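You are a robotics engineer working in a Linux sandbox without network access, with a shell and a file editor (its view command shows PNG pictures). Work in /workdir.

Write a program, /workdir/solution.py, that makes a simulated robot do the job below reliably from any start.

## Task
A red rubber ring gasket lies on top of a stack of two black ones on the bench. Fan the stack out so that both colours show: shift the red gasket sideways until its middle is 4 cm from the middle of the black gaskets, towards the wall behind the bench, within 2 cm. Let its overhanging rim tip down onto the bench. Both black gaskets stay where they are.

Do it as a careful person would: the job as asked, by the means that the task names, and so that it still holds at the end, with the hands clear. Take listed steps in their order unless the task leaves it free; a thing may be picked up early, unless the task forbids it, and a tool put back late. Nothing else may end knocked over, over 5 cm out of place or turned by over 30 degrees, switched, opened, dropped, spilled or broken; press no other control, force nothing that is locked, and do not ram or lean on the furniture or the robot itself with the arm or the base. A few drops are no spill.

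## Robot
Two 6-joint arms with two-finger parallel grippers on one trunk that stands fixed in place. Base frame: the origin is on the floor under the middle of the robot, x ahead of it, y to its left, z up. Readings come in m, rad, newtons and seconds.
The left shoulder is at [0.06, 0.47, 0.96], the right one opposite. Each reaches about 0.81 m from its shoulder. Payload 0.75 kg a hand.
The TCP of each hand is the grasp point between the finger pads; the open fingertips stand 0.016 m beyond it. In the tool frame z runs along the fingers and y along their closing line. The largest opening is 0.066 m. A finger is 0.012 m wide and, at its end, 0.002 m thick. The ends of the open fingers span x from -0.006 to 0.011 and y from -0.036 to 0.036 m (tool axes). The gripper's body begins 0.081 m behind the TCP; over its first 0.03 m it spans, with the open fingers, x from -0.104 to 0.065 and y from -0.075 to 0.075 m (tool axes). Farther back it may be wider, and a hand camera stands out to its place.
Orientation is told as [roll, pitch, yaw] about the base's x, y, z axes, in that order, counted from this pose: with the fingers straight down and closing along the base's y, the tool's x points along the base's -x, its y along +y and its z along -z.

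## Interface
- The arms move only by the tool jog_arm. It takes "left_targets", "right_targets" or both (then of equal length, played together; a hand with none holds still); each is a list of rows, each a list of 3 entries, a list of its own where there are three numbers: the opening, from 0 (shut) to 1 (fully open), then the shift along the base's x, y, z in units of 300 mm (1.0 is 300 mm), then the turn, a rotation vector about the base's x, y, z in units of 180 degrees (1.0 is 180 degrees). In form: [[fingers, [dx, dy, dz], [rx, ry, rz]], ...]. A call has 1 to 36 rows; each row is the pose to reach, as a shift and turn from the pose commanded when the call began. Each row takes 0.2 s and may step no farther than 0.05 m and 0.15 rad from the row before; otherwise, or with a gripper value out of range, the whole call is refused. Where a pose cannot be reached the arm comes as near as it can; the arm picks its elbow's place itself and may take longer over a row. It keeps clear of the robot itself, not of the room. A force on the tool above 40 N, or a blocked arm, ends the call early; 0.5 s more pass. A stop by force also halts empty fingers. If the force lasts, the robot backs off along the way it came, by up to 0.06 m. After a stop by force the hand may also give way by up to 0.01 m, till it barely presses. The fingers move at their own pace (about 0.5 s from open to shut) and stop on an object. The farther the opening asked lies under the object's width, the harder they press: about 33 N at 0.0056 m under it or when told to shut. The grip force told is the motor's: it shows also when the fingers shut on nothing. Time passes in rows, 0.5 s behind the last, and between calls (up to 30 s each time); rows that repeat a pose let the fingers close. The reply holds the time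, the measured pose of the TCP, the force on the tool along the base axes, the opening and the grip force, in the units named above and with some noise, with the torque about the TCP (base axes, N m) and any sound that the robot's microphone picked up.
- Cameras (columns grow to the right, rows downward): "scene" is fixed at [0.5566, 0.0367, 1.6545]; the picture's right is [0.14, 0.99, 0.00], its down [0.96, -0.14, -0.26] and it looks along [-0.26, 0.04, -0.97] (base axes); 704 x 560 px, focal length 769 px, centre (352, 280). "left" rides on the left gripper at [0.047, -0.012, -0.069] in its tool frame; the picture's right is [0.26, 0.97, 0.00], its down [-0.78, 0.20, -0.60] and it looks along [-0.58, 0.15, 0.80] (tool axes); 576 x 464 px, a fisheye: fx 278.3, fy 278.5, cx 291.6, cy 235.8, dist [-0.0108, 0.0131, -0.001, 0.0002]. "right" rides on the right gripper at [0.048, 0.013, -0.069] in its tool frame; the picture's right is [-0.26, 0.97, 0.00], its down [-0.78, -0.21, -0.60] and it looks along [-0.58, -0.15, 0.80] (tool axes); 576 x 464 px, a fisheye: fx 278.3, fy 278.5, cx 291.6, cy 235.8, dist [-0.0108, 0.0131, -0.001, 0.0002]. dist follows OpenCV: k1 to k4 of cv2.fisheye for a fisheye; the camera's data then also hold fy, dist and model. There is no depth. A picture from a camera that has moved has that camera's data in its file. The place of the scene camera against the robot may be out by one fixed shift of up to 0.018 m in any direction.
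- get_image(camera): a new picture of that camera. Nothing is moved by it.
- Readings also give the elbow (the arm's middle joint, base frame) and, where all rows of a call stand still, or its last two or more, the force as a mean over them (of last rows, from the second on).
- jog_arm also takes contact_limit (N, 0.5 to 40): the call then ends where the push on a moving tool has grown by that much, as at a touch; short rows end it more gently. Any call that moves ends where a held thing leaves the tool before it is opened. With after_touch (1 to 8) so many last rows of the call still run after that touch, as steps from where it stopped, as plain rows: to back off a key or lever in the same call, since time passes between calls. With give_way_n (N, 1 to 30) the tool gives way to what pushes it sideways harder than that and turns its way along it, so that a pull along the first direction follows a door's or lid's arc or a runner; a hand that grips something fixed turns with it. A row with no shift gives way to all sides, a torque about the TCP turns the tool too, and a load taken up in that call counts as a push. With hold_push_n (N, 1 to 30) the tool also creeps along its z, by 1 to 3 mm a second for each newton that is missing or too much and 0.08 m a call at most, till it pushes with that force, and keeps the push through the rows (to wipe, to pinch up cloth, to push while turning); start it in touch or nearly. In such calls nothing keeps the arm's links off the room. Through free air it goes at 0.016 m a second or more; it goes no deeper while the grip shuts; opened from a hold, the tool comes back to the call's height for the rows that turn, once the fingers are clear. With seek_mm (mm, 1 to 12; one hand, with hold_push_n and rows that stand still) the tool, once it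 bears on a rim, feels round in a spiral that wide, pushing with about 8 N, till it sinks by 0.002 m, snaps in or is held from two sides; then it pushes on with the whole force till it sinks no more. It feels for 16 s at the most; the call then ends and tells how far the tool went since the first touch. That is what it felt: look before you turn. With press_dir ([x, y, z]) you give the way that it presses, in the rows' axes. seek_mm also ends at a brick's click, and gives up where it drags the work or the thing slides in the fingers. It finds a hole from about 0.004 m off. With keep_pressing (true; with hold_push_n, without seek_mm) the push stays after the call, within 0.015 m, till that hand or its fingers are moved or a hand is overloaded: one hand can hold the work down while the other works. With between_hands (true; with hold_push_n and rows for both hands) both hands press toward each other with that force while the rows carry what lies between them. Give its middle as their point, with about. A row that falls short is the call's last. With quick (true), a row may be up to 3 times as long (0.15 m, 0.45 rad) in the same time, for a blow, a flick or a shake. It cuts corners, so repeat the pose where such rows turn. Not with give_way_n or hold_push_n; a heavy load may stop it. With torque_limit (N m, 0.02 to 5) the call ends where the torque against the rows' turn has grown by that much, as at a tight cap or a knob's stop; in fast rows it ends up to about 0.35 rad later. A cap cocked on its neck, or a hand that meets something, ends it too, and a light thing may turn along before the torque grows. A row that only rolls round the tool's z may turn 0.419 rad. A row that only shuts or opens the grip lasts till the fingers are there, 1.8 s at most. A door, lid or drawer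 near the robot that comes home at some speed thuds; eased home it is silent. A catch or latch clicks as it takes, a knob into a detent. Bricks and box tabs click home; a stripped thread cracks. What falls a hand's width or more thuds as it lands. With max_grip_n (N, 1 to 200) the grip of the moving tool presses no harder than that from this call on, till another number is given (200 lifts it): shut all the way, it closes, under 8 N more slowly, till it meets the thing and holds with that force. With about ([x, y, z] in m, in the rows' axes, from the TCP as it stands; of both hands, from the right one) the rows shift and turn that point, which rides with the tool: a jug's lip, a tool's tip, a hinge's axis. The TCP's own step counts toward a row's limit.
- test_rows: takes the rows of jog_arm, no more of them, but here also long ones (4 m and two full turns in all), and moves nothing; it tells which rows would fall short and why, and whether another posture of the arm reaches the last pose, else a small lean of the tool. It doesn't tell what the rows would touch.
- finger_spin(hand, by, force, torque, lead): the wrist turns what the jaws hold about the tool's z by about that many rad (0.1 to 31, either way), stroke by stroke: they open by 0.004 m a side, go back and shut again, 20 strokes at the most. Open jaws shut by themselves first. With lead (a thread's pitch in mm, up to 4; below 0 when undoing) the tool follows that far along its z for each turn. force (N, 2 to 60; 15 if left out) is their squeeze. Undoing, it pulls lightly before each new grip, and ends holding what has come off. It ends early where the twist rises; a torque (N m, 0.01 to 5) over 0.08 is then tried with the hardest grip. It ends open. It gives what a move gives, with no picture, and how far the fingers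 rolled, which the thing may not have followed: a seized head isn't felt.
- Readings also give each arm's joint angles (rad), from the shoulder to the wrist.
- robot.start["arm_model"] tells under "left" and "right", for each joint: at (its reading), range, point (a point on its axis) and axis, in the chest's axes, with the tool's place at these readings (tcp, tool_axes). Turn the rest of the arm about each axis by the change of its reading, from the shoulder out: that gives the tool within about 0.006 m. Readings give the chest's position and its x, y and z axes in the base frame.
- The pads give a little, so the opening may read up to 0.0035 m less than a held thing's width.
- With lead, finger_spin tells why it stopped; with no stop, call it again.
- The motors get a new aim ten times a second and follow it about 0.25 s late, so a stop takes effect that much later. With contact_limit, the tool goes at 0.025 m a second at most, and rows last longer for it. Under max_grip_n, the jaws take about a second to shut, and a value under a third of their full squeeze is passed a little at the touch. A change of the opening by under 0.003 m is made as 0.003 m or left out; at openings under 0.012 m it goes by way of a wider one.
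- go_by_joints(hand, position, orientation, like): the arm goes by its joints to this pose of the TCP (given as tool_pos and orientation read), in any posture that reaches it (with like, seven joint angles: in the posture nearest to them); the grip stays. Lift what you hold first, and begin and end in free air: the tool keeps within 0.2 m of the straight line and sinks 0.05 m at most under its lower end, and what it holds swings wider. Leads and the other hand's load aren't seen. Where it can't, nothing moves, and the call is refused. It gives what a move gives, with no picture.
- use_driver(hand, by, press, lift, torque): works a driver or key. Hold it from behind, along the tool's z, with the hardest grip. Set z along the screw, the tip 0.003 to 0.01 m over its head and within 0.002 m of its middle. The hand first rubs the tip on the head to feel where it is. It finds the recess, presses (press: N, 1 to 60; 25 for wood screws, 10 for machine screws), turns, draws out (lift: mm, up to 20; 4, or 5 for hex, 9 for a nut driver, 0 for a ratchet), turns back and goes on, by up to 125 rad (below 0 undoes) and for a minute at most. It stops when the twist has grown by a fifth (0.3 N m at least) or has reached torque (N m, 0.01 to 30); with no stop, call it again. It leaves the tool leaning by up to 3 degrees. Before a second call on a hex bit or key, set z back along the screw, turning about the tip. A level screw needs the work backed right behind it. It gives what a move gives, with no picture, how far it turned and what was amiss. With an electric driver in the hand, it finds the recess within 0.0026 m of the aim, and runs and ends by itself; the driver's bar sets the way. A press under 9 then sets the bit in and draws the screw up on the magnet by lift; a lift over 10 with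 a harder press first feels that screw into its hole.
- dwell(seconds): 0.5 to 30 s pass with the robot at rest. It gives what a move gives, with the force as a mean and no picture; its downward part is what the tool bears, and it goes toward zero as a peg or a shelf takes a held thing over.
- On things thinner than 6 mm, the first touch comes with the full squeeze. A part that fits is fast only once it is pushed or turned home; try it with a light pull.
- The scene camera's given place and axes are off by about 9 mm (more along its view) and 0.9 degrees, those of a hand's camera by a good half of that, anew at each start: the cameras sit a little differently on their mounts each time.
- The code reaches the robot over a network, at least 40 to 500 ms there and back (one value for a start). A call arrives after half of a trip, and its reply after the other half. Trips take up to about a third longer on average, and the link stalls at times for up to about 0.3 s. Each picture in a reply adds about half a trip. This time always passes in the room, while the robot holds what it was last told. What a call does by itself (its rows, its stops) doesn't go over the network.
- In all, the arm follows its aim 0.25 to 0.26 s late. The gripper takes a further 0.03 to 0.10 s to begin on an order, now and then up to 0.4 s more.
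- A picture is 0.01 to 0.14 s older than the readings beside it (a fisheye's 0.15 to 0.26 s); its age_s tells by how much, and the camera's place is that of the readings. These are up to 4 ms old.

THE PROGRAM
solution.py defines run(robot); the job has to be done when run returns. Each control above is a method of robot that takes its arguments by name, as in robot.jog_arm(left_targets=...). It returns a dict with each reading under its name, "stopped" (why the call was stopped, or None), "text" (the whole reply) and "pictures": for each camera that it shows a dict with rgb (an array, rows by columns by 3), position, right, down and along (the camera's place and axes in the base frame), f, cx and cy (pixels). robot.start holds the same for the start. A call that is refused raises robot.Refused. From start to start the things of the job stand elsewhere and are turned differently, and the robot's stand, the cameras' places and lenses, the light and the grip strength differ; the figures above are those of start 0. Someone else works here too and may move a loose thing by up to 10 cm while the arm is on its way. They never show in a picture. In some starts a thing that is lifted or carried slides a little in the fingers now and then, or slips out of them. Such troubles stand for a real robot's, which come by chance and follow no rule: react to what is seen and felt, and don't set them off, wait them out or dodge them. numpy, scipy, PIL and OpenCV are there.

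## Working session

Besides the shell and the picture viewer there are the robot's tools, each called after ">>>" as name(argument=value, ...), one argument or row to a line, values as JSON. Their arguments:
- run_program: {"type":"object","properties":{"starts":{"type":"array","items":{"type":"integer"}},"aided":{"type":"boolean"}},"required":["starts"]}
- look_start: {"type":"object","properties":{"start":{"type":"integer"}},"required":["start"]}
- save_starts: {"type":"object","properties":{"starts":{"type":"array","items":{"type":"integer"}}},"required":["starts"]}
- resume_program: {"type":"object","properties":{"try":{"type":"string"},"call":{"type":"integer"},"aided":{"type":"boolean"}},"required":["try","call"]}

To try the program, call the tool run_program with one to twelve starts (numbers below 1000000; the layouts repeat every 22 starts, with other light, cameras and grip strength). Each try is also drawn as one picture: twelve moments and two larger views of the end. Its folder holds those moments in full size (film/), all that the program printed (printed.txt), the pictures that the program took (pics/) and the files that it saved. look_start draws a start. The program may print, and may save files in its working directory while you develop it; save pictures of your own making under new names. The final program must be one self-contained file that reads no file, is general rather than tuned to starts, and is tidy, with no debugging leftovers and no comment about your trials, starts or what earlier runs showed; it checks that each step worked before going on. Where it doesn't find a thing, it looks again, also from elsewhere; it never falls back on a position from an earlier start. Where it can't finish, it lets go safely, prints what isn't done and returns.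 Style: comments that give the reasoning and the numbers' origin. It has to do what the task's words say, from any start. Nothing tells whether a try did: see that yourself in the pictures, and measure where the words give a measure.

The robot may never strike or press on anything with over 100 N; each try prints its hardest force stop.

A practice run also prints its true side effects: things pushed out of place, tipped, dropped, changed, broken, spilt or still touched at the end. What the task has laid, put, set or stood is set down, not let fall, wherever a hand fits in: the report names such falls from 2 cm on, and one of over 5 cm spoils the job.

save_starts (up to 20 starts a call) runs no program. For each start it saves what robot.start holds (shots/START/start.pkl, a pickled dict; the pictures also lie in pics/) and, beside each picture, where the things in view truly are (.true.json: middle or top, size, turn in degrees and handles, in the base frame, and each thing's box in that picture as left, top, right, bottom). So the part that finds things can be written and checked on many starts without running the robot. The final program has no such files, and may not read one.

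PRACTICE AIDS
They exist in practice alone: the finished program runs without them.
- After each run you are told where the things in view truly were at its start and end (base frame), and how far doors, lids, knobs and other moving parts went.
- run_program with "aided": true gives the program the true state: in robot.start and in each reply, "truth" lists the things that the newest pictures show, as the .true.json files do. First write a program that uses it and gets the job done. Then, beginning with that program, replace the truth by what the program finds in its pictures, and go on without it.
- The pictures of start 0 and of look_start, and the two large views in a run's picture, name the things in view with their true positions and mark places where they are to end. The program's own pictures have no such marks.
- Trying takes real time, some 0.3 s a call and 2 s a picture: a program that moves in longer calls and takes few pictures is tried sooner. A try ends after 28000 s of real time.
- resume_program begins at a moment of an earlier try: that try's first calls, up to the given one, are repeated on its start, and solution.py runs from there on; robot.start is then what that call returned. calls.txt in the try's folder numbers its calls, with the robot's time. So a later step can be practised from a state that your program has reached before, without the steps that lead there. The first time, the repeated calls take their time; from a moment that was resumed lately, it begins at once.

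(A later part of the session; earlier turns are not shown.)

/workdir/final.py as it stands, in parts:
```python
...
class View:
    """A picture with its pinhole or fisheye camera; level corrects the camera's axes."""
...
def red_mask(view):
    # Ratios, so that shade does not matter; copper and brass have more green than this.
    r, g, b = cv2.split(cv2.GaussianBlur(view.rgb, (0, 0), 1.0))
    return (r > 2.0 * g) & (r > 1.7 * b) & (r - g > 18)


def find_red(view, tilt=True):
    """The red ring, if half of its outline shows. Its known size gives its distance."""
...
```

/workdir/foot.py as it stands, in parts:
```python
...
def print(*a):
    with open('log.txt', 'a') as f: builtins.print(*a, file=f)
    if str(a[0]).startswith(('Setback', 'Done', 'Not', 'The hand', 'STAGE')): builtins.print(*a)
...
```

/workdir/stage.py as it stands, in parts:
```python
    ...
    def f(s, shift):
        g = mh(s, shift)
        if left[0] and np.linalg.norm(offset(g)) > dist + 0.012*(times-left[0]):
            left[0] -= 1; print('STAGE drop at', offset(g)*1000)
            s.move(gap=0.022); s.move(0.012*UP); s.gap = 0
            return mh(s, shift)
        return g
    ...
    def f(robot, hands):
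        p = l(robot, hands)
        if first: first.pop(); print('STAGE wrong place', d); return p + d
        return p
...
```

View /workdir/m0.png

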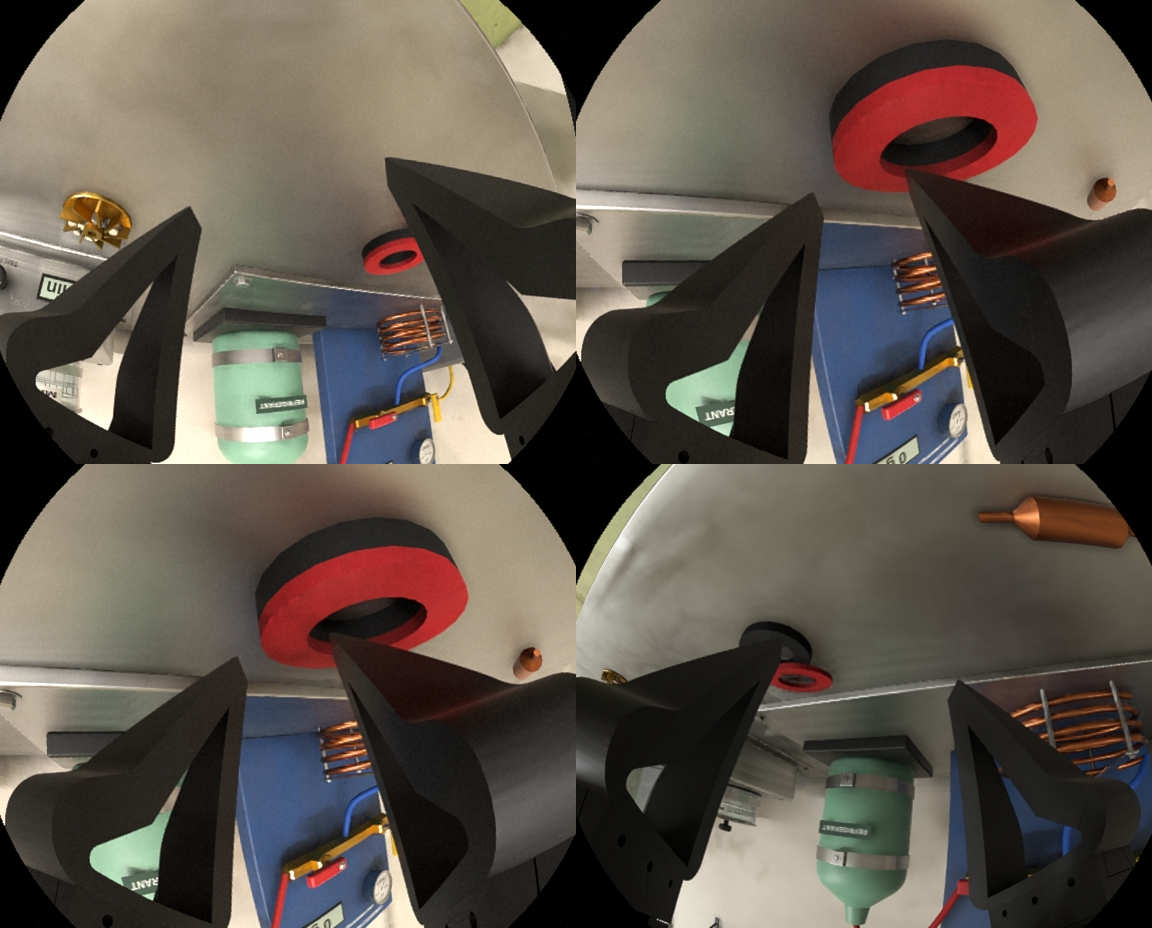

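```bash
cd /workdir && wc -l final.py && cat final.py
```

```text
608 final.py
"""Fan out a stack of ring gaskets: shift the red top one 4 cm towards the wall.

One hand pinches the red ring by its wall, just deep enough to miss the black ring
below, eases it off the stack so that rubber does not drag rubber, shifts it, sets it
down and lets its rim tip. The arm's readings are less exact than a ring is thick, so
every step near the stack is steered by the hand's camera, which shows the fingertips
and the rings in the same picture.
"""
from collections import namedtuple

import cv2
import numpy as np
from scipy.ndimage import map_coordinates
from scipy.optimize import least_squares
from scipy.spatial.transform import Rotation

UP = np.array([0.0, 0.0, 1.0])
STILL = np.zeros(3)

# The job. The robot faces the bench, so the wall behind the bench lies along +x.
SHIFT = np.array([0.04, 0.0, 0.0])
GOOD_ENOUGH = 0.012     # the 2 cm allowed, less a wide margin for the measurement
ATTEMPTS = 7

# The gaskets are 68 x 40 x 5 mm; the radii are the means of their faceted outlines.
R_OUT, R_IN, THICK = 0.0338, 0.0199, 0.005
R_WALL, WALL = (R_OUT + R_IN) / 2, R_OUT - R_IN

# The robot, from its description and its arm model.
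SHOULDERS = {"left": np.array([0.06, 0.47, 0.96]), "right": np.array([0.06, -0.47, 0.96])}
FINGERS_DOWN = np.diag([-1.0, 1.0, -1.0])
FULL_GAP = 0.066
WRIST_TO_TCP = 0.2
# Shoulder to wrist is 0.606 m at full stretch, where the joints' friction reads as a
# large force and stops the arm. At 90 % of it the arm still moves well.
WRIST_REACH = 0.545
# Leaning the fingers outwards adds reach. At 25 degrees only one corner of each finger
# dips into the stack; at 42 the gripper's body still clears the bench by 4 cm.
LEANS = np.radians(np.arange(25, 43))

# The pinch.
PAD_OVERHANG = 0.0006   # a finger touches this much below the corner seen in a picture
STRADDLE = WALL + 0.016  # opening round the wall: 8 mm of play a side, inside the hole
DEPTH = 0.0025          # half the ring's thickness: holds it, misses the one below
SAFE_DEPTHS = (0.0012, 0.004)
SETTLING = 0.0012       # the soft arm sinks on by this much after its last step down
GRIP_N = 15             # ample for a ring of some 15 g, and does not squash its wall
CLEARANCE = 0.005       # between red and black while shifting: above the arm's wobble

Ring = namedtuple("Ring", "top normal cover")   # top: the middle of the upper face
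Sight = namedtuple("Sight", "tip red black")    # tip: midway between the lowest corners


class Setback(Exception):
    """A step did not work: the hand has to let go and look again."""


# ---------------------------------------------------------------- pictures

def unit(v):
    return v / np.maximum(np.linalg.norm(v, axis=-1, keepdims=True), 1e-12)


def quarter_turn(v):
    return v[..., ::-1] * [1, -1]


def sample(image, px):
    return map_coordinates(image, [px[..., 1], px[..., 0]], order=1, mode="nearest")


def gradient(image):
    return [cv2.Sobel(image, cv2.CV_32F, dx, 1 - dx) / 8 for dx in (1, 0)]


class View:
    """A picture with its pinhole or fisheye camera; level corrects the camera's axes."""

    def __init__(self, picture, level=np.eye(3)):
        self.rgb = np.asarray(picture["rgb"], np.float32)
        self.origin = np.array(picture["position"], float)
        axes = np.array([picture["right"], picture["down"], picture["along"]]).T
        self.axes = level @ Rotation.from_matrix(axes).as_matrix()
        self.focal = np.array([picture["f"], picture.get("fy", picture["f"])])
        self.centre = np.array([picture["cx"], picture["cy"]])
        self.dist = picture["dist"] if picture.get("model") == "fisheye" else None

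    def bend(self, angle):
        return angle * (1 + sum(k * angle ** (2 * i + 2) for i, k in enumerate(self.dist)))

    def rays(self, px):
        xy = (px - self.centre) / self.focal
        radius = np.linalg.norm(xy, axis=-1, keepdims=True)
        angle = np.arctan(radius)
        if self.dist is not None:
            for _ in range(6):
                angle = angle + radius - self.bend(angle)
        return np.concatenate([unit(xy) * np.sin(angle), np.cos(angle)], -1) @ self.axes.T

    def pixels(self, points):
        q = (points - self.origin) @ self.axes
        angle = np.arctan2(np.linalg.norm(q[..., :2], axis=-1, keepdims=True), q[..., 2:])
        radius = np.tan(angle) if self.dist is None else self.bend(angle)
        return self.centre + self.focal * unit(q[..., :2]) * radius

    def on_plane(self, rays, point, normal):
        """Where rays meet a plane, as seen from a point of it."""
        length = (point - self.origin) @ normal / np.minimum(rays @ normal, -0.02)
        return self.origin + length[:, None] * rays - point


def sharpen(image, px, normals):
    """Slide edge points along their normals to where the image is half way down its step.

    Returns them with the image's values 3 px (more than the blur) inside and outside.
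    """
    image = cv2.GaussianBlur(image, (0, 0), 0.6)
    steps = np.linspace(-3, 3, 25)
    for _ in range(2):
        profile = sample(image, px[:, None] + steps[None, :, None] * normals[:, None])
        inside, outside = profile[:, :3].mean(1), profile[:, -3:].mean(1)
        share = (profile - outside[:, None]) / np.maximum(inside - outside, 1e-3)[:, None]
        px = px + (np.clip(share, 0, 1).sum(1) - len(steps) / 2)[:, None] * 0.25 * normals
    return px, inside, outside


def outline(image, mask, contrast):
    """Points on a mask's border where the image falls off, and their outward normals."""
    contours, _ = cv2.findContours(mask.astype(np.uint8), cv2.RETR_LIST, cv2.CHAIN_APPROX_NONE)
    px = np.vstack([c[:, 0] for c in contours]).astype(float)
    soft = cv2.GaussianBlur(mask.astype(np.float32), (0, 0), 1.8)
    normals = -unit(np.stack([sample(g, px) for g in gradient(soft)], -1))
    px, inside, outside = sharpen(image, px + 0.5 * normals, normals)
    clear = inside - outside > contrast
    return px[clear], normals[clear]


def patches(mask, count):
    """The largest connected parts of a mask, without specks."""
    _, labels, stats, _ = cv2.connectedComponentsWithStats(mask.astype(np.uint8))
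    areas = stats[1:, cv2.CC_STAT_AREA]
    return [labels == i + 1 for i in np.argsort(-areas)[:count] if areas[i] > 200]


def fit_ring(view, px, normals, top, thick, tilt, gates):
    """Fit the silhouette of a ring, first guessed level at top, to edge points.

    The gates (px) narrow down which points count. The result's cover is the share of
    the inner and outer outline that the picture bears out.
    """
    rays, rays_out, rays_along = (view.rays(px + d) for d in (0, normals, quarter_turn(normals)))

    def pose(x):
        return top + x[:3], unit(UP + [*x[3:], 0]) if tilt else UP

    def radii(x, rays):
        centre, normal = pose(x)
        return np.array([np.linalg.norm(view.on_plane(rays, face, normal), axis=1)
                         for face in (centre, centre - thick * normal)])

    def miss(x, rays, outer):
        # A ray is on the silhouette where it grazes the upper or the lower face's edge.
        radius = radii(x, rays)
        return np.where(outer, radius.min(0) - R_OUT, R_IN - radius.max(0))

    x = np.zeros(5 if tilt else 3)
    for gate in gates:
        outer = (radii(x, rays_out) - radii(x, rays)).mean(0) > 0
        error = miss(x, rays, outer)
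        across, along = miss(x, rays_out, outer) - error, miss(x, rays_along, outer) - error
        per_px = np.hypot(across, along) + 1e-9
        # Edges that cross the outline at over 30 degrees belong to something else.
        near = (across > 0.85 * per_px) & (np.abs(error) < 2 * gate * per_px)
        if near.sum() < 30:
            return None
        x = least_squares(lambda x: miss(x, rays[near], outer[near]) / per_px[near], x,
                          loss="cauchy", f_scale=gate / 2, max_nfev=20,
                          x_scale=[1e-3, 1e-3, 1e-3, 1e-2, 1e-2][:len(x)]).x
    spokes = view.on_plane(rays[near], *pose(x))
    sectors = np.degrees(np.arctan2(spokes[:, 1], spokes[:, 0])) // 10
    return Ring(*pose(x), len(set(zip(sectors, outer[near]))) / 72)


def best_ring(rings, least_cover):
    rings = [ring for ring in rings if ring and ring.cover >= least_cover]
    return max(rings, key=lambda ring: ring.cover, default=None)


def red_mask(view):
    # Ratios, so that shade does not matter; copper and brass have more green than this.
    r, g, b = cv2.split(cv2.GaussianBlur(view.rgb, (0, 0), 1.0))
    return (r > 2.0 * g) & (r > 1.7 * b) & (r - g > 18)


def find_red(view, tilt=True):
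    """The red ring, if half of its outline shows. Its known size gives its distance."""
    r, g, b = cv2.split(view.rgb)
    rings = []
    for patch in patches(red_mask(view), 5):
        px, normals = outline(r - (g + b) / 2, patch, 8)
        rays = view.rays(px)
        if len(px) < 60 or rays[:, 2].max() > -0.1:
            continue
        # First guess: the circle round the patch, as cast on a plane 1000 units below.
        cast = np.float32(1000 * rays[:, :2] / -rays[:, 2:])
        middle, radius = cv2.minEnclosingCircle(cast)
        top = view.origin + np.array([*middle, -1000]) * R_OUT / radius
        rings.append(fit_ring(view, px, normals, top, THICK, tilt, (12, 6, 3, 1.5, 1)))
    return best_ring(rings, 0.5)


def find_black(view, guess):
    """The two black rings, as one of double thickness, within 15 cm of a guessed top."""
    grey = view.rgb.mean(2)
    # Steps in the logarithm of the brightness count alike in light and shade.
    gx, gy = gradient(1000 * np.log(cv2.GaussianBlur(grey, (0, 0), 1.2) + 12))
    edges = cv2.Canny(np.int16(gx), np.int16(gy), 25, 45, L2gradient=True) > 0
    edges &= cv2.dilate(np.uint8(red_mask(view)), np.ones((7, 7), np.uint8)) == 0
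    normals = unit(np.stack([gx[edges], gy[edges]], -1))
    px, inside, outside = sharpen(-grey, np.argwhere(edges)[:, ::-1].astype(float), normals)
    dark = (inside > -90) & (inside - outside > 5)
    px, normals = px[dark], normals[dark]

    # Each edge point votes for the middle of a rim, and of a hole, lying on the bench.
    foot = guess - 2 * THICK * UP
    at, beside = (view.on_plane(view.rays(px + d), foot, UP)[:, :2]
                  for d in (0, quarter_turn(normals)))
    outward = quarter_turn(unit(beside - at))
    bins = np.linspace(-0.15, 0.15, 151)
    votes, _, _ = np.histogram2d(*np.vstack([at - R_OUT * outward, at + R_IN * outward]).T, bins)
    peak = np.unravel_index(cv2.GaussianBlur(votes, (0, 0), 1.5).argmax(), votes.shape)

    rings = []
    for offset in (np.zeros(2), bins[list(peak)] + 0.001):
        near = np.linalg.norm(at - offset, axis=1) < 2.5 * R_OUT
        ring = fit_ring(view, px[near], normals[near], guess + [*offset, 0], 2 * THICK,
                        False, (5, 3, 1.5, 1))
        if ring and abs(ring.top[2] - guess[2]) < 4 * THICK:
            rings.append(ring)
    # Squarely under the red ring, only about a third of their outline can show.
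    return best_ring(rings, 0.2)


def finger_corner(view, tcp, tool, side, gap):
    """The ray to the corner of a finger's end that is next to the camera, or None."""
    def nominal(x, y):
        return view.pixels(tcp + tool @ [x, side * (gap / 2 + y), 0.016])

    corner = nominal(0.006, 0)
    edge_way, outward = unit(nominal(-0.004, 0) - corner), unit(nominal(0.006, 0.002) - corner)
    basis = np.array([edge_way, outward])
    # The camera's mount is up to a centimetre off its given place: search 60 px round.
    green = view.rgb[..., 1]
    smooth = cv2.GaussianBlur(green, (0, 0), 1.0)
    rows, columns = np.indices(green.shape)
    window = np.hypot(columns - corner[0], rows - corner[1]) < 60
    dark = window & (smooth < np.percentile(smooth[window], [5, 70]).mean())
    for patch in patches(dark, 2):
        px, normals = outline(-green, patch, 15)
        if len(px) < 40:
            continue
        a, b = ((px - corner) @ np.linalg.inv(basis)).T
        apex = np.argmin(a + 0.3 * b)
        da, db = a - a[apex], b - b[apex]
        # The inner edge of the finger's end runs straight on from the apex for 15 px.
        edge = (da > 4) & (da < 14) & (np.abs(db) < 6) & (normals @ outward < -0.7)
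        if edge.sum() < 7:
            continue
        line = np.polyfit(a[edge], b[edge], 1)
        if abs(line[0]) < 0.15 and np.std(b[edge] - np.polyval(line, a[edge])) < 0.2:
            end = np.sort(a[(np.abs(da) < 3) & (np.abs(db) < 4)])[:2].mean()
            return view.rays(corner + np.array([end, np.polyval(line, end)]) @ basis)
    return None


def find_tip(view, tcp, tool, gap):
    """The point midway between the open fingers' corners, in the camera's axes, or None."""
    first, second = (finger_corner(view, tcp, tool, side, gap) for side in (-1, 1))
    if first is None or second is None:
        return None
    # The corners lie one opening apart along the closing line: that gives their distance.
    rays, apart = np.array([-first, second]).T, gap * tool[:, 1]
    lengths = np.linalg.lstsq(rays, apart, rcond=None)[0]
    if np.linalg.norm(rays @ lengths - apart) > 0.0015:
        return None
    return (lengths[0] * first + lengths[1] * second) / 2 @ view.axes


# ---------------------------------------------------------------- measures of a sight

def offset(sight):
    """From the black rings' middle to the red one's, level."""
    return (sight.red.top - THICK / 2 * sight.red.normal - sight.black.top) * [1, 1, 0]


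def underside(ring):
    """Points round the inner and the outer edge of a ring's lower face."""
    turns = np.radians(np.arange(0, 360, 5))
    spokes = unit(np.cross(ring.normal, np.c_[np.cos(turns), np.sin(turns), 0 * turns]))
    return ring.top - THICK * ring.normal + np.vstack([R_OUT * spokes, R_IN * spokes])


def headroom(sight):
    """The height of the red ring's lowest point over the black rings' upper face."""
    return underside(sight.red)[:, 2].min() - sight.black.top[2]


def room_below(sight):
    """How far the red ring can sink before it meets the black rings or the bench."""
    points = underside(sight.red) - sight.black.top
    over_black = np.abs(np.linalg.norm(points[:, :2], axis=1) - R_WALL) < WALL / 2 + 0.001
    return (points[:, 2] + np.where(over_black, 0, 2 * THICK)).min()


def depth(sight):
    """How far the fingers reach below the red ring's upper face."""
    return (sight.red.top - sight.tip) @ sight.red.normal + PAD_OVERHANG


def whats_left(sight):
    """What the job still lacks, or None when it is done."""
    error = np.linalg.norm(offset(sight) - SHIFT)
    if error > GOOD_ENOUGH:
        return f"the red gasket is {1000 * error:.0f} mm from its place"
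    if headroom(sight) > -THICK:    # the bench is two thicknesses below the black top
        return "the red gasket's rim is not down on the bench"
    return None


# ---------------------------------------------------------------- the hand

class Hand:
    """One arm with its gripper and camera."""

    def __init__(self, robot, side):
        self.robot, self.side = robot, side
        self.readings = robot.start
        self.gap = FULL_GAP
        self.level = np.eye(3)      # turns the axes as read into the true ones
        self.tips, self.tip = [], None
        self.black = None           # the black rings as last seen
        self.at_stack = False
        self.grip_height = None
        self.measure_tip(robot.start["pictures"][side])

    def pose(self):
        turn = Rotation.from_euler("xyz", self.readings[f"{self.side}_orientation"])
        return np.array(self.readings[f"{self.side}_tool_pos"]), turn.as_matrix() @ FINGERS_DOWN

    def width(self):
        return self.readings[f"{self.side}_gripper_width"]

    def holding(self):
        # The pads give by up to 3.5 mm; shut on nothing, the opening reads zero.
        return self.gap == 0 and abs(self.width() - WALL) < 0.005

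    def move(self, shift=STILL, axes=None, gap=None, **options):
        """Shift the tool, and turn it to true axes, at 0.1 m/s and 0.4 rad/s at most."""
        turn = STILL
        if axes is not None:
            turn = Rotation.from_matrix(axes @ (self.level @ self.pose()[1]).T).as_rotvec()
        if gap is not None:
            self.gap = gap
        count = int(np.clip(max(np.linalg.norm(shift) / 0.02, np.linalg.norm(turn) / 0.08), 1, 34)) + 1
        # The last pose is given twice, so that the next picture shows the arm at rest.
        rows = [[self.gap / FULL_GAP, (shift * part / 0.3).tolist(), (turn * part / np.pi).tolist()]
                for part in [*np.arange(1, count + 1) / count, 1.0]]
        self.readings = self.robot.jog_arm(**{f"{self.side}_targets": rows}, **options)
        if self.readings["stopped"]:
            raise Setback(f"the arm stopped: {self.readings['stopped']}")

    def go(self, position, axes):
        self.move(position - self.pose()[0], axes, FULL_GAP)

    def park(self):
        """Stand high on the arm's own side, clear of the other arm and the scene camera's view."""
        self.go(SHOULDERS[self.side] * [0, 0.6, 0] + [0.28, 0, 1.1], FINGERS_DOWN)

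    def bearing(self, place):
        """Level directions: from the shoulder out to a place, and across, to the wall's side."""
        outward = unit((place - SHOULDERS[self.side]) * [1, 1, 0])
        across = np.cross(UP, outward)
        return outward, across if self.side == "left" else -across

    def stretch(self, place, lean):
        """Shoulder to wrist, with the tool at a place and leaning outwards."""
        fingers = np.sin(lean) * self.bearing(place)[0] - np.cos(lean) * UP
        return np.linalg.norm(place - WRIST_TO_TCP * fingers - SHOULDERS[self.side])

    def working_axes(self, place):
        """The tool's axes: closing level across the arm, leaning no more than the reach asks."""
        outward, across = self.bearing(place)
        farthest = place + SHIFT + R_WALL * across + 0.02 * UP      # the TCP after the shift
        lean = next((a for a in LEANS if self.stretch(farthest, a) < WRIST_REACH), LEANS[-1])
        turn = Rotation.from_euler("yz", [-lean, np.arctan2(outward[1], outward[0])])
        return turn.as_matrix() @ FINGERS_DOWN

    def picture(self):
        return self.robot.get_image(camera=self.side)["pictures"][self.side]

    def measure_tip(self, picture):
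        """Learn where the fingertips are for the camera; two pictures must agree to 1 mm."""
        tip = find_tip(View(picture), *self.pose(), self.width())
        if tip is not None:
            self.tips.append(tip)
            alike = [other for other in self.tips if np.linalg.norm(other - tip) < 0.001]
            if len(alike) >= 2:
                self.tip = np.mean(alike, axis=0)

    def make_out(self, picture):
        """The fingertips and both colours of rings in a picture, or None."""
        view = View(picture, self.level)
        red = find_red(view)
        if red is None:
            return None
        black = find_black(view, red.top - THICK * UP if self.black is None else self.black.top)
        self.black = black or self.black
        if self.black is None:
            return None
        return Sight(view.origin + view.axes @ self.tip, red, self.black)

    def look(self):
        sight = self.make_out(self.picture()) or self.make_out(self.picture())
        if sight is None:
            raise Setback("the gaskets went out of sight")
        return sight

    def survey(self, place):
        """Look at the gaskets from clear above them; None if no viewpoint shows them.

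        The first viewpoint shows the stack between the fingertips, and these against
        the bare bench. The second looks past the fingers, at a stack that has been
        moved; the others give the fingertips another background.
        """
        for up, back, aside in ((0.085, 0.10, -0.015), (0.13, 0.03, 0),
                                (0.065, 0.085, -0.012), (0.07, 0.14, -0.012)):
            outward, across = self.bearing(place)
            self.go(place + up * UP - back * outward + aside * across, self.working_axes(place))
            picture = self.picture()
            self.measure_tip(picture)
            red = find_red(View(picture, self.level))
            if red is None:
                continue
            place, self.black = red.top, None
            sight = None if self.tip is None else self.make_out(picture)
            if sight is None:
                continue
            # The hand's axes are read some degrees wrong. Squarely on the stack or right
            # off it, the red ring lies flat and serves as a spirit level.
            if not R_IN < np.linalg.norm(offset(sight)) < 2 * R_OUT + THICK:
                righting = Rotation.from_rotvec(np.cross(red.normal, UP)).as_matrix()
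                self.level, self.black = righting @ self.level, None
                sight = self.make_out(picture)
            if sight:
                return sight
        return None

    def pinch(self, sight):
        """Take the red ring by its wall, on the side that will overhang."""
        axes = self.working_axes(sight.black.top)
        outward, across = self.bearing(sight.black.top)
        first_seen = sight.red.top

        def way_to_wall(sight):
            if np.linalg.norm(sight.red.top - first_seen) > 0.03:
                raise Setback("the red gasket has been moved")
            spoke = unit(across - (across @ sight.red.normal) * sight.red.normal)
            # Aim 1 mm short: the part of a leaning finger that dips in lies past its corner.
            return sight.red.top + R_WALL * spoke - 0.001 * outward - sight.tip

        # Line up well above the ring: as a joint turns round, its friction lets the
        # tool sink by up to a centimetre.
        self.at_stack = True
        self.move(way_to_wall(sight) + 0.035 * UP, axes, STRADDLE)
        for _ in range(8):
            sight = self.look()
            way = way_to_wall(sight)
            if np.linalg.norm(way[:2]) < 0.003:
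                break
            self.move(way + 0.02 * UP)
        else:
            raise Setback("the fingers did not get over the gasket's wall")

        # Sink in shrinking steps, so that no joint that bears the arm turns round again.
        # Corrections across the arm only swivel it, and leave the height alone.
        aim = DEPTH - SETTLING
        lead = aim - depth(sight) + 0.025   # beyond friction's 2 cm, something is in the way
        while depth(sight) < aim - 0.0006:
            way = way_to_wall(sight)
            if np.linalg.norm(way[:2]) > 0.007 or lead < 0:
                raise Setback("the fingers did not get down beside the gasket's wall")
            step = np.clip(0.65 * (aim - depth(sight)), 0.0008, 0.012)
            self.move((way @ across) * across - step * UP)
            lead -= step
            sight = self.look()

        # The command now leads the tool downwards, and the tool would creep after it.
        self.move(0.004 * UP)
        sight = self.look()
        if depth(sight) < SAFE_DEPTHS[1]:
            self.grip_height = self.pose()[0][2]
            self.move(gap=0, max_grip_n=GRIP_N)
            sight = self.look()
        if not (self.holding() and SAFE_DEPTHS[0] < depth(sight) < SAFE_DEPTHS[1]):
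            raise Setback("the pinch did not take the red gasket alone")
        return sight

    def move_holding(self, shift):
        self.move(shift)
        if not self.holding():
            raise Setback("the red gasket slipped out of the fingers")
        return self.look()

    def shift(self, sight):
        """Ease the held ring off the stack and move it over its place, in watched steps."""
        for _ in range(50):
            way, room = SHIFT - offset(sight), headroom(sight)
            if np.linalg.norm(way) < 0.002:
                return sight
            if room < CLEARANCE / 2:
                # Rising straight up turns the shoulder round, and the tool would jump when
                # it turns back. Rising a little outwards leaves the lift to the elbow.
                step = 0.003 * UP + 0.0005 * self.bearing(sight.red.top)[0]
            else:
                step = unit(way) * min(np.linalg.norm(way), 0.008)
                step += np.clip(CLEARANCE - room, -0.005, 0.003) * UP
            sight = self.move_holding(step)
        raise Setback("the red gasket did not get to its place")

    def set_down(self, sight):
        """Lower the held ring till it all but rests; pressing it down could drag the stack."""
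        for _ in range(15):
            if room_below(sight) < 0.001:
                return
            sight = self.move_holding(-np.clip(0.6 * room_below(sight), 0.0015, 0.005) * UP)
        raise Setback("the red gasket did not come down")

    def let_go(self):
        """Open just clear of the wall and rise away; a ring still aloft is lowered first."""
        if self.holding() and self.pose()[0][2] > self.grip_height + 0.01:
            self.move((self.grip_height - self.pose()[0][2]) * UP)
        if self.gap == 0:
            self.move(gap=STRADDLE)
        self.move(0.06 * UP)
        self.at_stack = False


# ---------------------------------------------------------------- the job

def locate(robot, hands):
    """The red ring's place to a few centimetres, from whichever camera shows it."""
    def from_scene():
        picture = robot.get_image(camera="scene")["pictures"]["scene"]
        return find_red(View(picture), tilt=False)     # too far off to tell a tilt

    ring = from_scene()
    if ring is None:
        for hand in hands:
            hand.park()
        ring = from_scene()
    # Else each hand looks over its half of the bench from the height at which it parks.
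    for hand, ahead, aside in [(h, x, y) for h in hands for x, y in ((0.36, 0.3), (0.4, 0.55))]:
        if ring is None:
            lookout = SHOULDERS[hand.side] * [0, aside, 0] + [ahead, 0, 1.1]
            hand.go(lookout, hand.working_axes(lookout))
            ring = find_red(View(hand.picture(), hand.level))
            hand.park()
    if ring is None:
        raise Setback("the red gasket was not found")
    return ring.top


def run(robot):
    hands = [Hand(robot, side) for side in SHOULDERS]
    hand = place = None
    for attempt in range(ATTEMPTS + 1):
        try:
            if hand and hand.at_stack:
                hand.let_go()
            if place is None:
                place = locate(robot, hands)
            nearer, farther = sorted(hands, key=lambda h: h.stretch(place, LEANS[0]))
            if hand is None or hand.stretch(place + SHIFT, LEANS[-1]) > WRIST_REACH:
                farther.park()
                hand = nearer
            sight = hand.survey(place)
            place = sight and sight.red.top
            lacking = whats_left(sight) if sight else "the gaskets could not be made out"
            if lacking is None or attempt == ATTEMPTS:
                break
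            if sight:
                hand.set_down(hand.shift(hand.pinch(sight)))
        except (Setback, robot.Refused) as setback:
            lacking = str(setback)
            print(f"Setback: {lacking}.")
    if lacking:
        print(f"Not done: {lacking}.")
    else:
        x, y, _ = 1000 * offset(sight)
        print(f"Done: the red gasket lies {x:.0f} mm towards the wall and {y:.0f} mm to the "
              "left of the black ones, with its rim on the bench.")
    try:
        if hand:
            if hand.at_stack:
                hand.let_go()
            hand.park()
    except (Setback, robot.Refused) as setback:
        print(f"The hand is not parked: {setback}.")
```

```bash
cd /workdir && cat foot.py stage.py mk.py brief.py; ls; ls runs
```

```text
# ---- development logging
np.set_printoptions(precision=1, suppress=True, linewidth=220)
import builtins
def print(*a):
    with open('log.txt', 'a') as f: builtins.print(*a, file=f)
    if str(a[0]).startswith(('Setback', 'Done', 'Not', 'The hand', 'STAGE')): builtins.print(*a)
_move, _make, _tip = Hand.move, Hand.make_out, Hand.measure_tip
def _m(s, shift=STILL, axes=None, gap=None, **o):
    import sys
    p0 = s.pose()[0]; f = sys._getframe(1); who = f.f_code.co_name
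    if who in ('move_holding', 'go'): who = f.f_back.f_code.co_name
    try: _move(s, shift, axes, gap, **o)
    finally:
        r = s.readings
        print('%5.1f %s %-8s' % (r['time'], s.side[0], who), 'cmd', shift*1000, 'got', (s.pose()[0]-p0)*1000, 'F', r[s.side+'_force'], 'w', r[s.side+'_gripper_width'], r[s.side+'_grasp_force'], r['stopped'] or '', [k for k in r if 'reach' in k] or '')
def _k(s, picture):
    old = s.black
    g = _make(s, picture)
    if g is None: print('        no sight'); return g
    o, a = s.bearing(g.black.top); d = g.tip-g.red.top
    print('        depth %.2f out %.1f across %.1f' % (depth(g)*1000, d@o*1000, (d@a-R_WALL)*1000), 'off', offset(g)[:2]*1000, 'head %.1f below %.1f' % (headroom(g)*1000, room_below(g)*1000), 'n', np.degrees(g.red.normal[:2]), 'black', g.black.top*1000, 'cover %.2f %.2f' % (g.red.cover, g.black.cover), 'STALE' if old is g.black else '')
    return g
def _t(s, picture):
    n = len(s.tips); _tip(s, picture)
    print('        tip', s.side, np.round(s.tips[-1]*1000, 2).tolist() if len(s.tips) > n else None, 'lean %.0f' % np.degrees(np.arccos(-s.pose()[1][2, 2])), 'level', np.degrees(Rotation.from_matrix(s.level).as_rotvec()))
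Hand.move, Hand.make_out, Hand.measure_tip = _m, _k, _t


# ---- practice staging: put the program into awkward states, then let it run
_run = run
def _place_red(robot, where, side='left'):
    """first carry the red ring somewhere else with the program's own steps"""
    global SHIFT, whats_left
    keep, w = SHIFT, whats_left
    SHIFT = np.array(where); calls = []
    def once(s):
        calls.append(1); return 'staging' if len(calls) == 1 else None
    whats_left = once
    _run(robot); SHIFT, whats_left = keep, w
    r = robot.dwell(seconds=0.5)
    r['pictures'] = {c: robot.get_image(camera=c)['pictures'][c] for c in ('left', 'right')}
    robot.start = r
    print('STAGE done', where)
def _drop_at(dist, times=1):
    mh = Hand.move_holding; left = [times]
    def f(s, shift):
        g = mh(s, shift)
        if left[0] and np.linalg.norm(offset(g)) > dist + 0.012*(times-left[0]):
            left[0] -= 1; print('STAGE drop at', offset(g)*1000)
            s.move(gap=0.022); s.move(0.012*UP); s.gap = 0
            return mh(s, shift)
        return g
    Hand.move_holding = f
def _wrong_place(d):
    global locate
    l = locate; first = [1]
    def f(robot, hands):
        p = l(robot, hands)
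        if first: first.pop(); print('STAGE wrong place', d); return p + d
        return p
    locate = f
def _blind_scene(robot):
    g = robot.get_image
    class R:
        def __getattr__(s, k): return getattr(robot, k)
        def get_image(s, camera):
            r = g(camera=camera)
            if camera == 'scene': r['pictures']['scene']['rgb'] = 0*r['pictures']['scene']['rgb']
            return r
    return R()
def run(robot):
    key = int(round(sum(np.asarray(robot.start['pictures']['scene']['position']))*1e4))
    case = CASES[key]
    print('STAGE', case)
    if case[0] == 'red': _place_red(robot, case[1])
    if case[0] == 'drop': _drop_at(*case[1:])
    if case[0] == 'place': _wrong_place(np.array(case[1]))
    if case[0] == 'blind': robot = _blind_scene(robot)
    if case[0] == 'set': globals().update(case[1])
    _run(robot)
import pickle,numpy as np
def mk(cases):
    C={int(round(sum(np.asarray(pickle.load(open(f'shots/{s}/start.pkl','rb'))['pictures']['scene']['position']))*1e4)):c for s,c in cases.items()}
    assert len(C)==len(cases)
    open('solution.py','w').write(open('final.py').read()+open('foot.py').read()+open('stage.py').read()+f'CASES = {C!r}\n')
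import sys,glob,re,os
for d in sorted(glob.glob(f'runs/{sys.argv[1]}_start*'),key=lambda d:int(d.split('start')[1])):
    f=d+'/log.txt' if os.path.exists(d+'/log.txt') else d+'/printed.txt'
    L=open(f).read().splitlines(); out=[]
    tips=''.join('-' if 'None' in l else '+' for l in L if 'tip left' in l)
    for i,l in enumerate(L):
        if 'pinch    cmd [0. 0. 0.]' in l and i+1<len(L):
            out.append('grip '+' '.join(re.findall(r'depth (\S+)',' '.join(L[i-3:i+2])))+' out '+re.search(r'out (\S+)|$',L[i+1])[1].__str__()+' w '+re.search(r' w (\S+)',l)[1])
        if 'Setback' in l or 'one:' in l or 'STAGE' in l or 'no sight' in l: out.append(l.strip()[:90])
    heads=[float(x) for x in re.findall(r'head (\S+)',' '.join(L))]
    F=[sum(float(v)**2 for v in x.split(','))**.5 for x in re.findall(r'F \[(.*?)\]',' '.join(L))]
    cov=[(float(a),float(b)) for a,b in re.findall(r'cover (\S+) (\S+)',' '.join(L))]
    print(d[5:],tips,'maxhead',max(heads),'maxF %.0f'%max(F),'cover',min(c[0] for c in cov),min(c[1] for c in cov),'stale',sum('STALE' in l for l in L),'|',' | '.join(out))
brief.py
final.py
foot.py
head.py
head2.py
kin.py
m0.png
m1.png
m2.png
m3.png
m4.png
mk.py
pics
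runs
shots
show.py
solution.py
stage.py
start0
summ.sh
t1.py
t2.py
t3.py
t4.py
vis.py
002_start1
003_start0
004_start0
005_start0
006_start0
007_start0
007_start1
007_start2
007_start3
008_start2
008_start3
008_start4
008_start5
009_start10
009_start11
009_start12
009_start6
009_start7
009_start8
009_start9
010_start13
010_start14
010_start15
010_start16
010_start17
010_start18
```

```bash
cd /workdir && cat t4.py; ls runs/010_start18/pics | head -80; grep -n "no sight" -B12 -A6 runs/010_start18/log.txt | cut -c1-220
```

```text
import pickle,json,time,glob
from final import *
np.set_printoptions(precision=1,suppress=True,linewidth=200)
class Rb: pass
for s in range(20):
    rb=Rb(); rb.start=pickle.load(open(f'shots/{s}/start.pkl','rb'))
    r=find_red(View(rb.start['pictures']['scene']),tilt=False)
    out=[]
    for side in SHOULDERS:
        h=Hand(rb,side); rr=find_red(View(rb.start['pictures'][side]))
        out.append((h.tips[0]*1000 if h.tips else None, rr and round(rr.cover,2), rr and rr.top*1000))
    print(s,r.top*1000,round(r.cover,2),out)
L=pickle.load(open('runs/006_start0/log.pkl','rb'))
h=None
for tag,r in L:
    if tag!='img': last=r; continue
    p=r['pictures']['left']
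    if h is None:
        rb.start=pickle.load(open('shots/0/start.pkl','rb')); h=Hand(rb,'left'); h.readings=last; h.measure_tip(p); print(h.tips)
        h.level=Rotation.from_rotvec(np.cross(find_red(View(p)).normal,UP)).as_matrix()
    t=time.time(); g=h.make_out(p); dt=time.time()-t
    b=find_black(View(p,h.level),g.red.top-THICK*UP+[0.05,-0.04,-0.005])
    print('%.2f'%(depth(g)*1000),offset(g)*1000,'%.1f %.1f'%(headroom(g)*1000,room_below(g)*1000),'%.2f %.2f'%(g.red.cover,g.black.cover),g.black.top*1000,b and (b.top-g.black.top)*1000,'%.2f'%dt,whats_left(g))
000_left.json
000_left.png
000_right.json
000_right.png
000_scene.json
000_scene.png
001_scene.json
001_scene.png
005_right.json
005_right.png
007_right.json
007_right.png
010_right.json
010_right.png
012_right.json
012_right.png
014_right.json
014_right.png
017_right.json
017_right.png
019_right.json
019_right.png
021_right.json
021_right.png
024_right.json
024_right.png
025_right.json
025_right.png
030_left.json
030_left.png
033_left.json
033_left.png
035_left.json
035_left.png
037_left.json
037_left.png
040_left.json
040_left.png
042_left.json
042_left.png
044_left.json
044_left.png
047_left.json
047_left.png
049_left.json
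049_left.png
051_left.json
051_left.png
054_left.json
054_left.png
056_left.json
056_left.png
058_left.json
058_left.png
061_left.json
061_left.png
063_left.json
063_left.png
065_left.json
065_left.png
068_left.json
068_left.png
070_left.json
070_left.png
072_left.json
072_left.png
075_left.json
075_left.png
080_left.json
080_left.png
1-STAGE ('place', (0.0, -0.1, 0))
2-        tip left None lean 1 level [0. 0. 0.]
3-        tip right [-3.15, -17.25, 85.65] lean 1 level [0. 0. 0.]
4-STAGE wrong place [ 0.  -0.1  0. ]
5-  2.9 l park     cmd [-39.3 128.6  44.7] got [-36.1 125.5  44.1] F [9.3, -9.8, 4.4] w 0.066 0.0  
6-  6.1 r survey   cmd [ 50.1  -0.5 -68.2] got [ 48.6  -1.2 -76.2] F [11.1, 12.2, 1.3] w 0.066 0.1  
7-        tip right [-3.12, -17.26, 85.62] lean 23 level [0. 0. 0.]
8:        no sight
9-  9.5 r survey   cmd [ 58.2 151.2  76.8] got [ 60.2 145.8  82.6] F [-11.0, -15.3, -4.8] w 0.066 0.0  
10-        tip right [-3.14, -17.23, 85.71] lean 43 level [0. 0. 0.]
11-        depth -124.57 out -37.7 across -19.7 off [7.7 7.9] head -13.9 below -13.9 n [ 0.7 -0.9] black [446.6  40.  927.9] cover 0.88 0.24 
12-        depth -124.57 out -37.1 across -21.9 off [6.6 7.1] head -11.5 below -11.5 n [ 0. -0.] black [449.6  38.4 925.9] cover 0.88 0.24 
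13- 12.4 r pinch    cmd [ 39.4  15.3 -90.2] got [ 36.2  19.1 -91.3] F [-12.9, -13.3, 0.3] w 0.03 0.0  
14-        depth -33.47 out 0.3 across -6.0 off [0.1 0. ] head -0.4 below -0.4 n [-0.2 -0.3] black [457.   44.3 914.6] cover 0.99 0.38 
15- 14.2 r pinch    cmd [  4.   -4.6 -14.1] got [ 5.2 -1.9 -7.3] F [1.1, 2.6, 5.4] w 0.03 0.1  
16-        depth -26.41 out 2.4 across -0.9 off [0. 0.] head -0.2 below -0.2 n [-0.2 -0.2] black [456.4  43.9 913.8] cover 1.00 0.40 
17- 16.1 r pinch    cmd [-1.3 -3.2 -7. ] got [ -1.5  -3.  -11.8] F [3.5, 6.9, 5.2] w 0.03 0.0  
18-        depth -14.58 out -0.8 across -0.5 off [ 0. -0.] head -0.2 below -0.2 n [-0.1 -0.2] black [456.6  43.8 913.8] cover 1.00 0.46 
19- 17.9 r pinch    cmd [  0.4  -0.3 -10.3] got [-0.3 -1.7 -8.2] F [2.9, 4.5, 5.7] w 0.03 0.1  
20-        depth -6.45 out -2.1 across 0.1 off [ 0. -0.] head -0.2 below -0.2 n [-0.1 -0.2] black [456.6  43.2 913.4] cover 0.97 0.47 
21- 19.6 r pinch    cmd [-0.1  0.1 -5. ] got [ 0.5 -0.2 -2.1] F [1.6, 2.1, 5.2] w 0.03 0.0  
22-        depth -4.22 out -2.0 across 0.7 off [ 0. -0.] head -0.2 below -0.2 n [-0.1 -0.2] black [456.6  43.5 914.1] cover 0.96 0.42 
23- 21.6 r pinch    cmd [-0.5  0.4 -3.6] got [-0.2 -0.2 -4.3] F [-1.2, -1.0, 4.2] w 0.03 0.0  
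24-        depth 0.03 out -2.4 across 0.8 off [0.1 0. ] head -0.3 below -0.3 n [-0.2 -0.2] black [456.8  43.3 914.1] cover 0.86 0.31 
25- 23.4 r pinch    cmd [-0.6  0.5 -0.8] got [ 0.3  0.  -1.4] F [-1.7, -1.7, 4.5] w 0.03 0.1  
26:        no sight
27:        no sight
28-Setback: the gaskets went out of sight.
29- 25.6 r let_go   cmd [ 0.  0. 60.] got [-1.  -0.5 29.4] F [0.5, -0.6, -7.8] w 0.03 0.0  
30- 30.4 r park     cmd [-197.6 -308.5  136.1] got [-192.3 -300.6  167.1] F [6.8, 8.6, 4.5] w 0.066 0.1  
31- 33.6 l survey   cmd [  93.8 -170.6  -95.1] got [  87.1 -162.8  -94.2] F [-8.3, 8.6, -1.8] w 0.066 0.0  
32-        tip left [-4.14, -18.16, 84.05] lean 27 level [0. 0. 0.]
33- 35.6 l survey   cmd [ 57.9 -35.4  35.9] got [ 59.5 -38.1  35. ] F [-14.1, 13.2, -6.8] w 0.066 0.0  
```

```bash
cd /workdir && cat > t5.py <<'E'
import json,sys
from PIL import Image
from final import *
np.set_printoptions(precision=1,suppress=True,linewidth=200)
def load(f):
    p=json.load(open(f[:-4]+'.json')); p['rgb']=np.array(Image.open(f).convert('RGB')); return p
if __name__=='__main__':
    ims=[]
    for n in ('019','021','024'):
        p=load(f'runs/010_start18/pics/{n}_right.png'); v=View(p)
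        m=red_mask(v); r=find_red(v); print(n,r and (r.top*1000,r.cover))
        im=p['rgb'].copy(); 
        cs,_=cv2.findContours(m.astype(np.uint8),cv2.RETR_LIST,cv2.CHAIN_APPROX_NONE)
        cv2.drawContours(im,cs,-1,(0,255,0),1)
        ys,xs=np.nonzero(m); cy,cx=int(np.median(ys)),int(np.median(xs))
        ims.append(cv2.resize(im[100:340,150:450],None,fx=2,fy=2,interpolation=cv2.INTER_CUBIC))
    Image.fromarray(np.hstack(ims)).save('m5.png')
E
python t5.py
```

```text
019 (array([456.1,  44. , 919.7]), 0.9583333333333334)
021 (array([456.4,  43.9, 919.7]), 0.8611111111111112)
024 None
```

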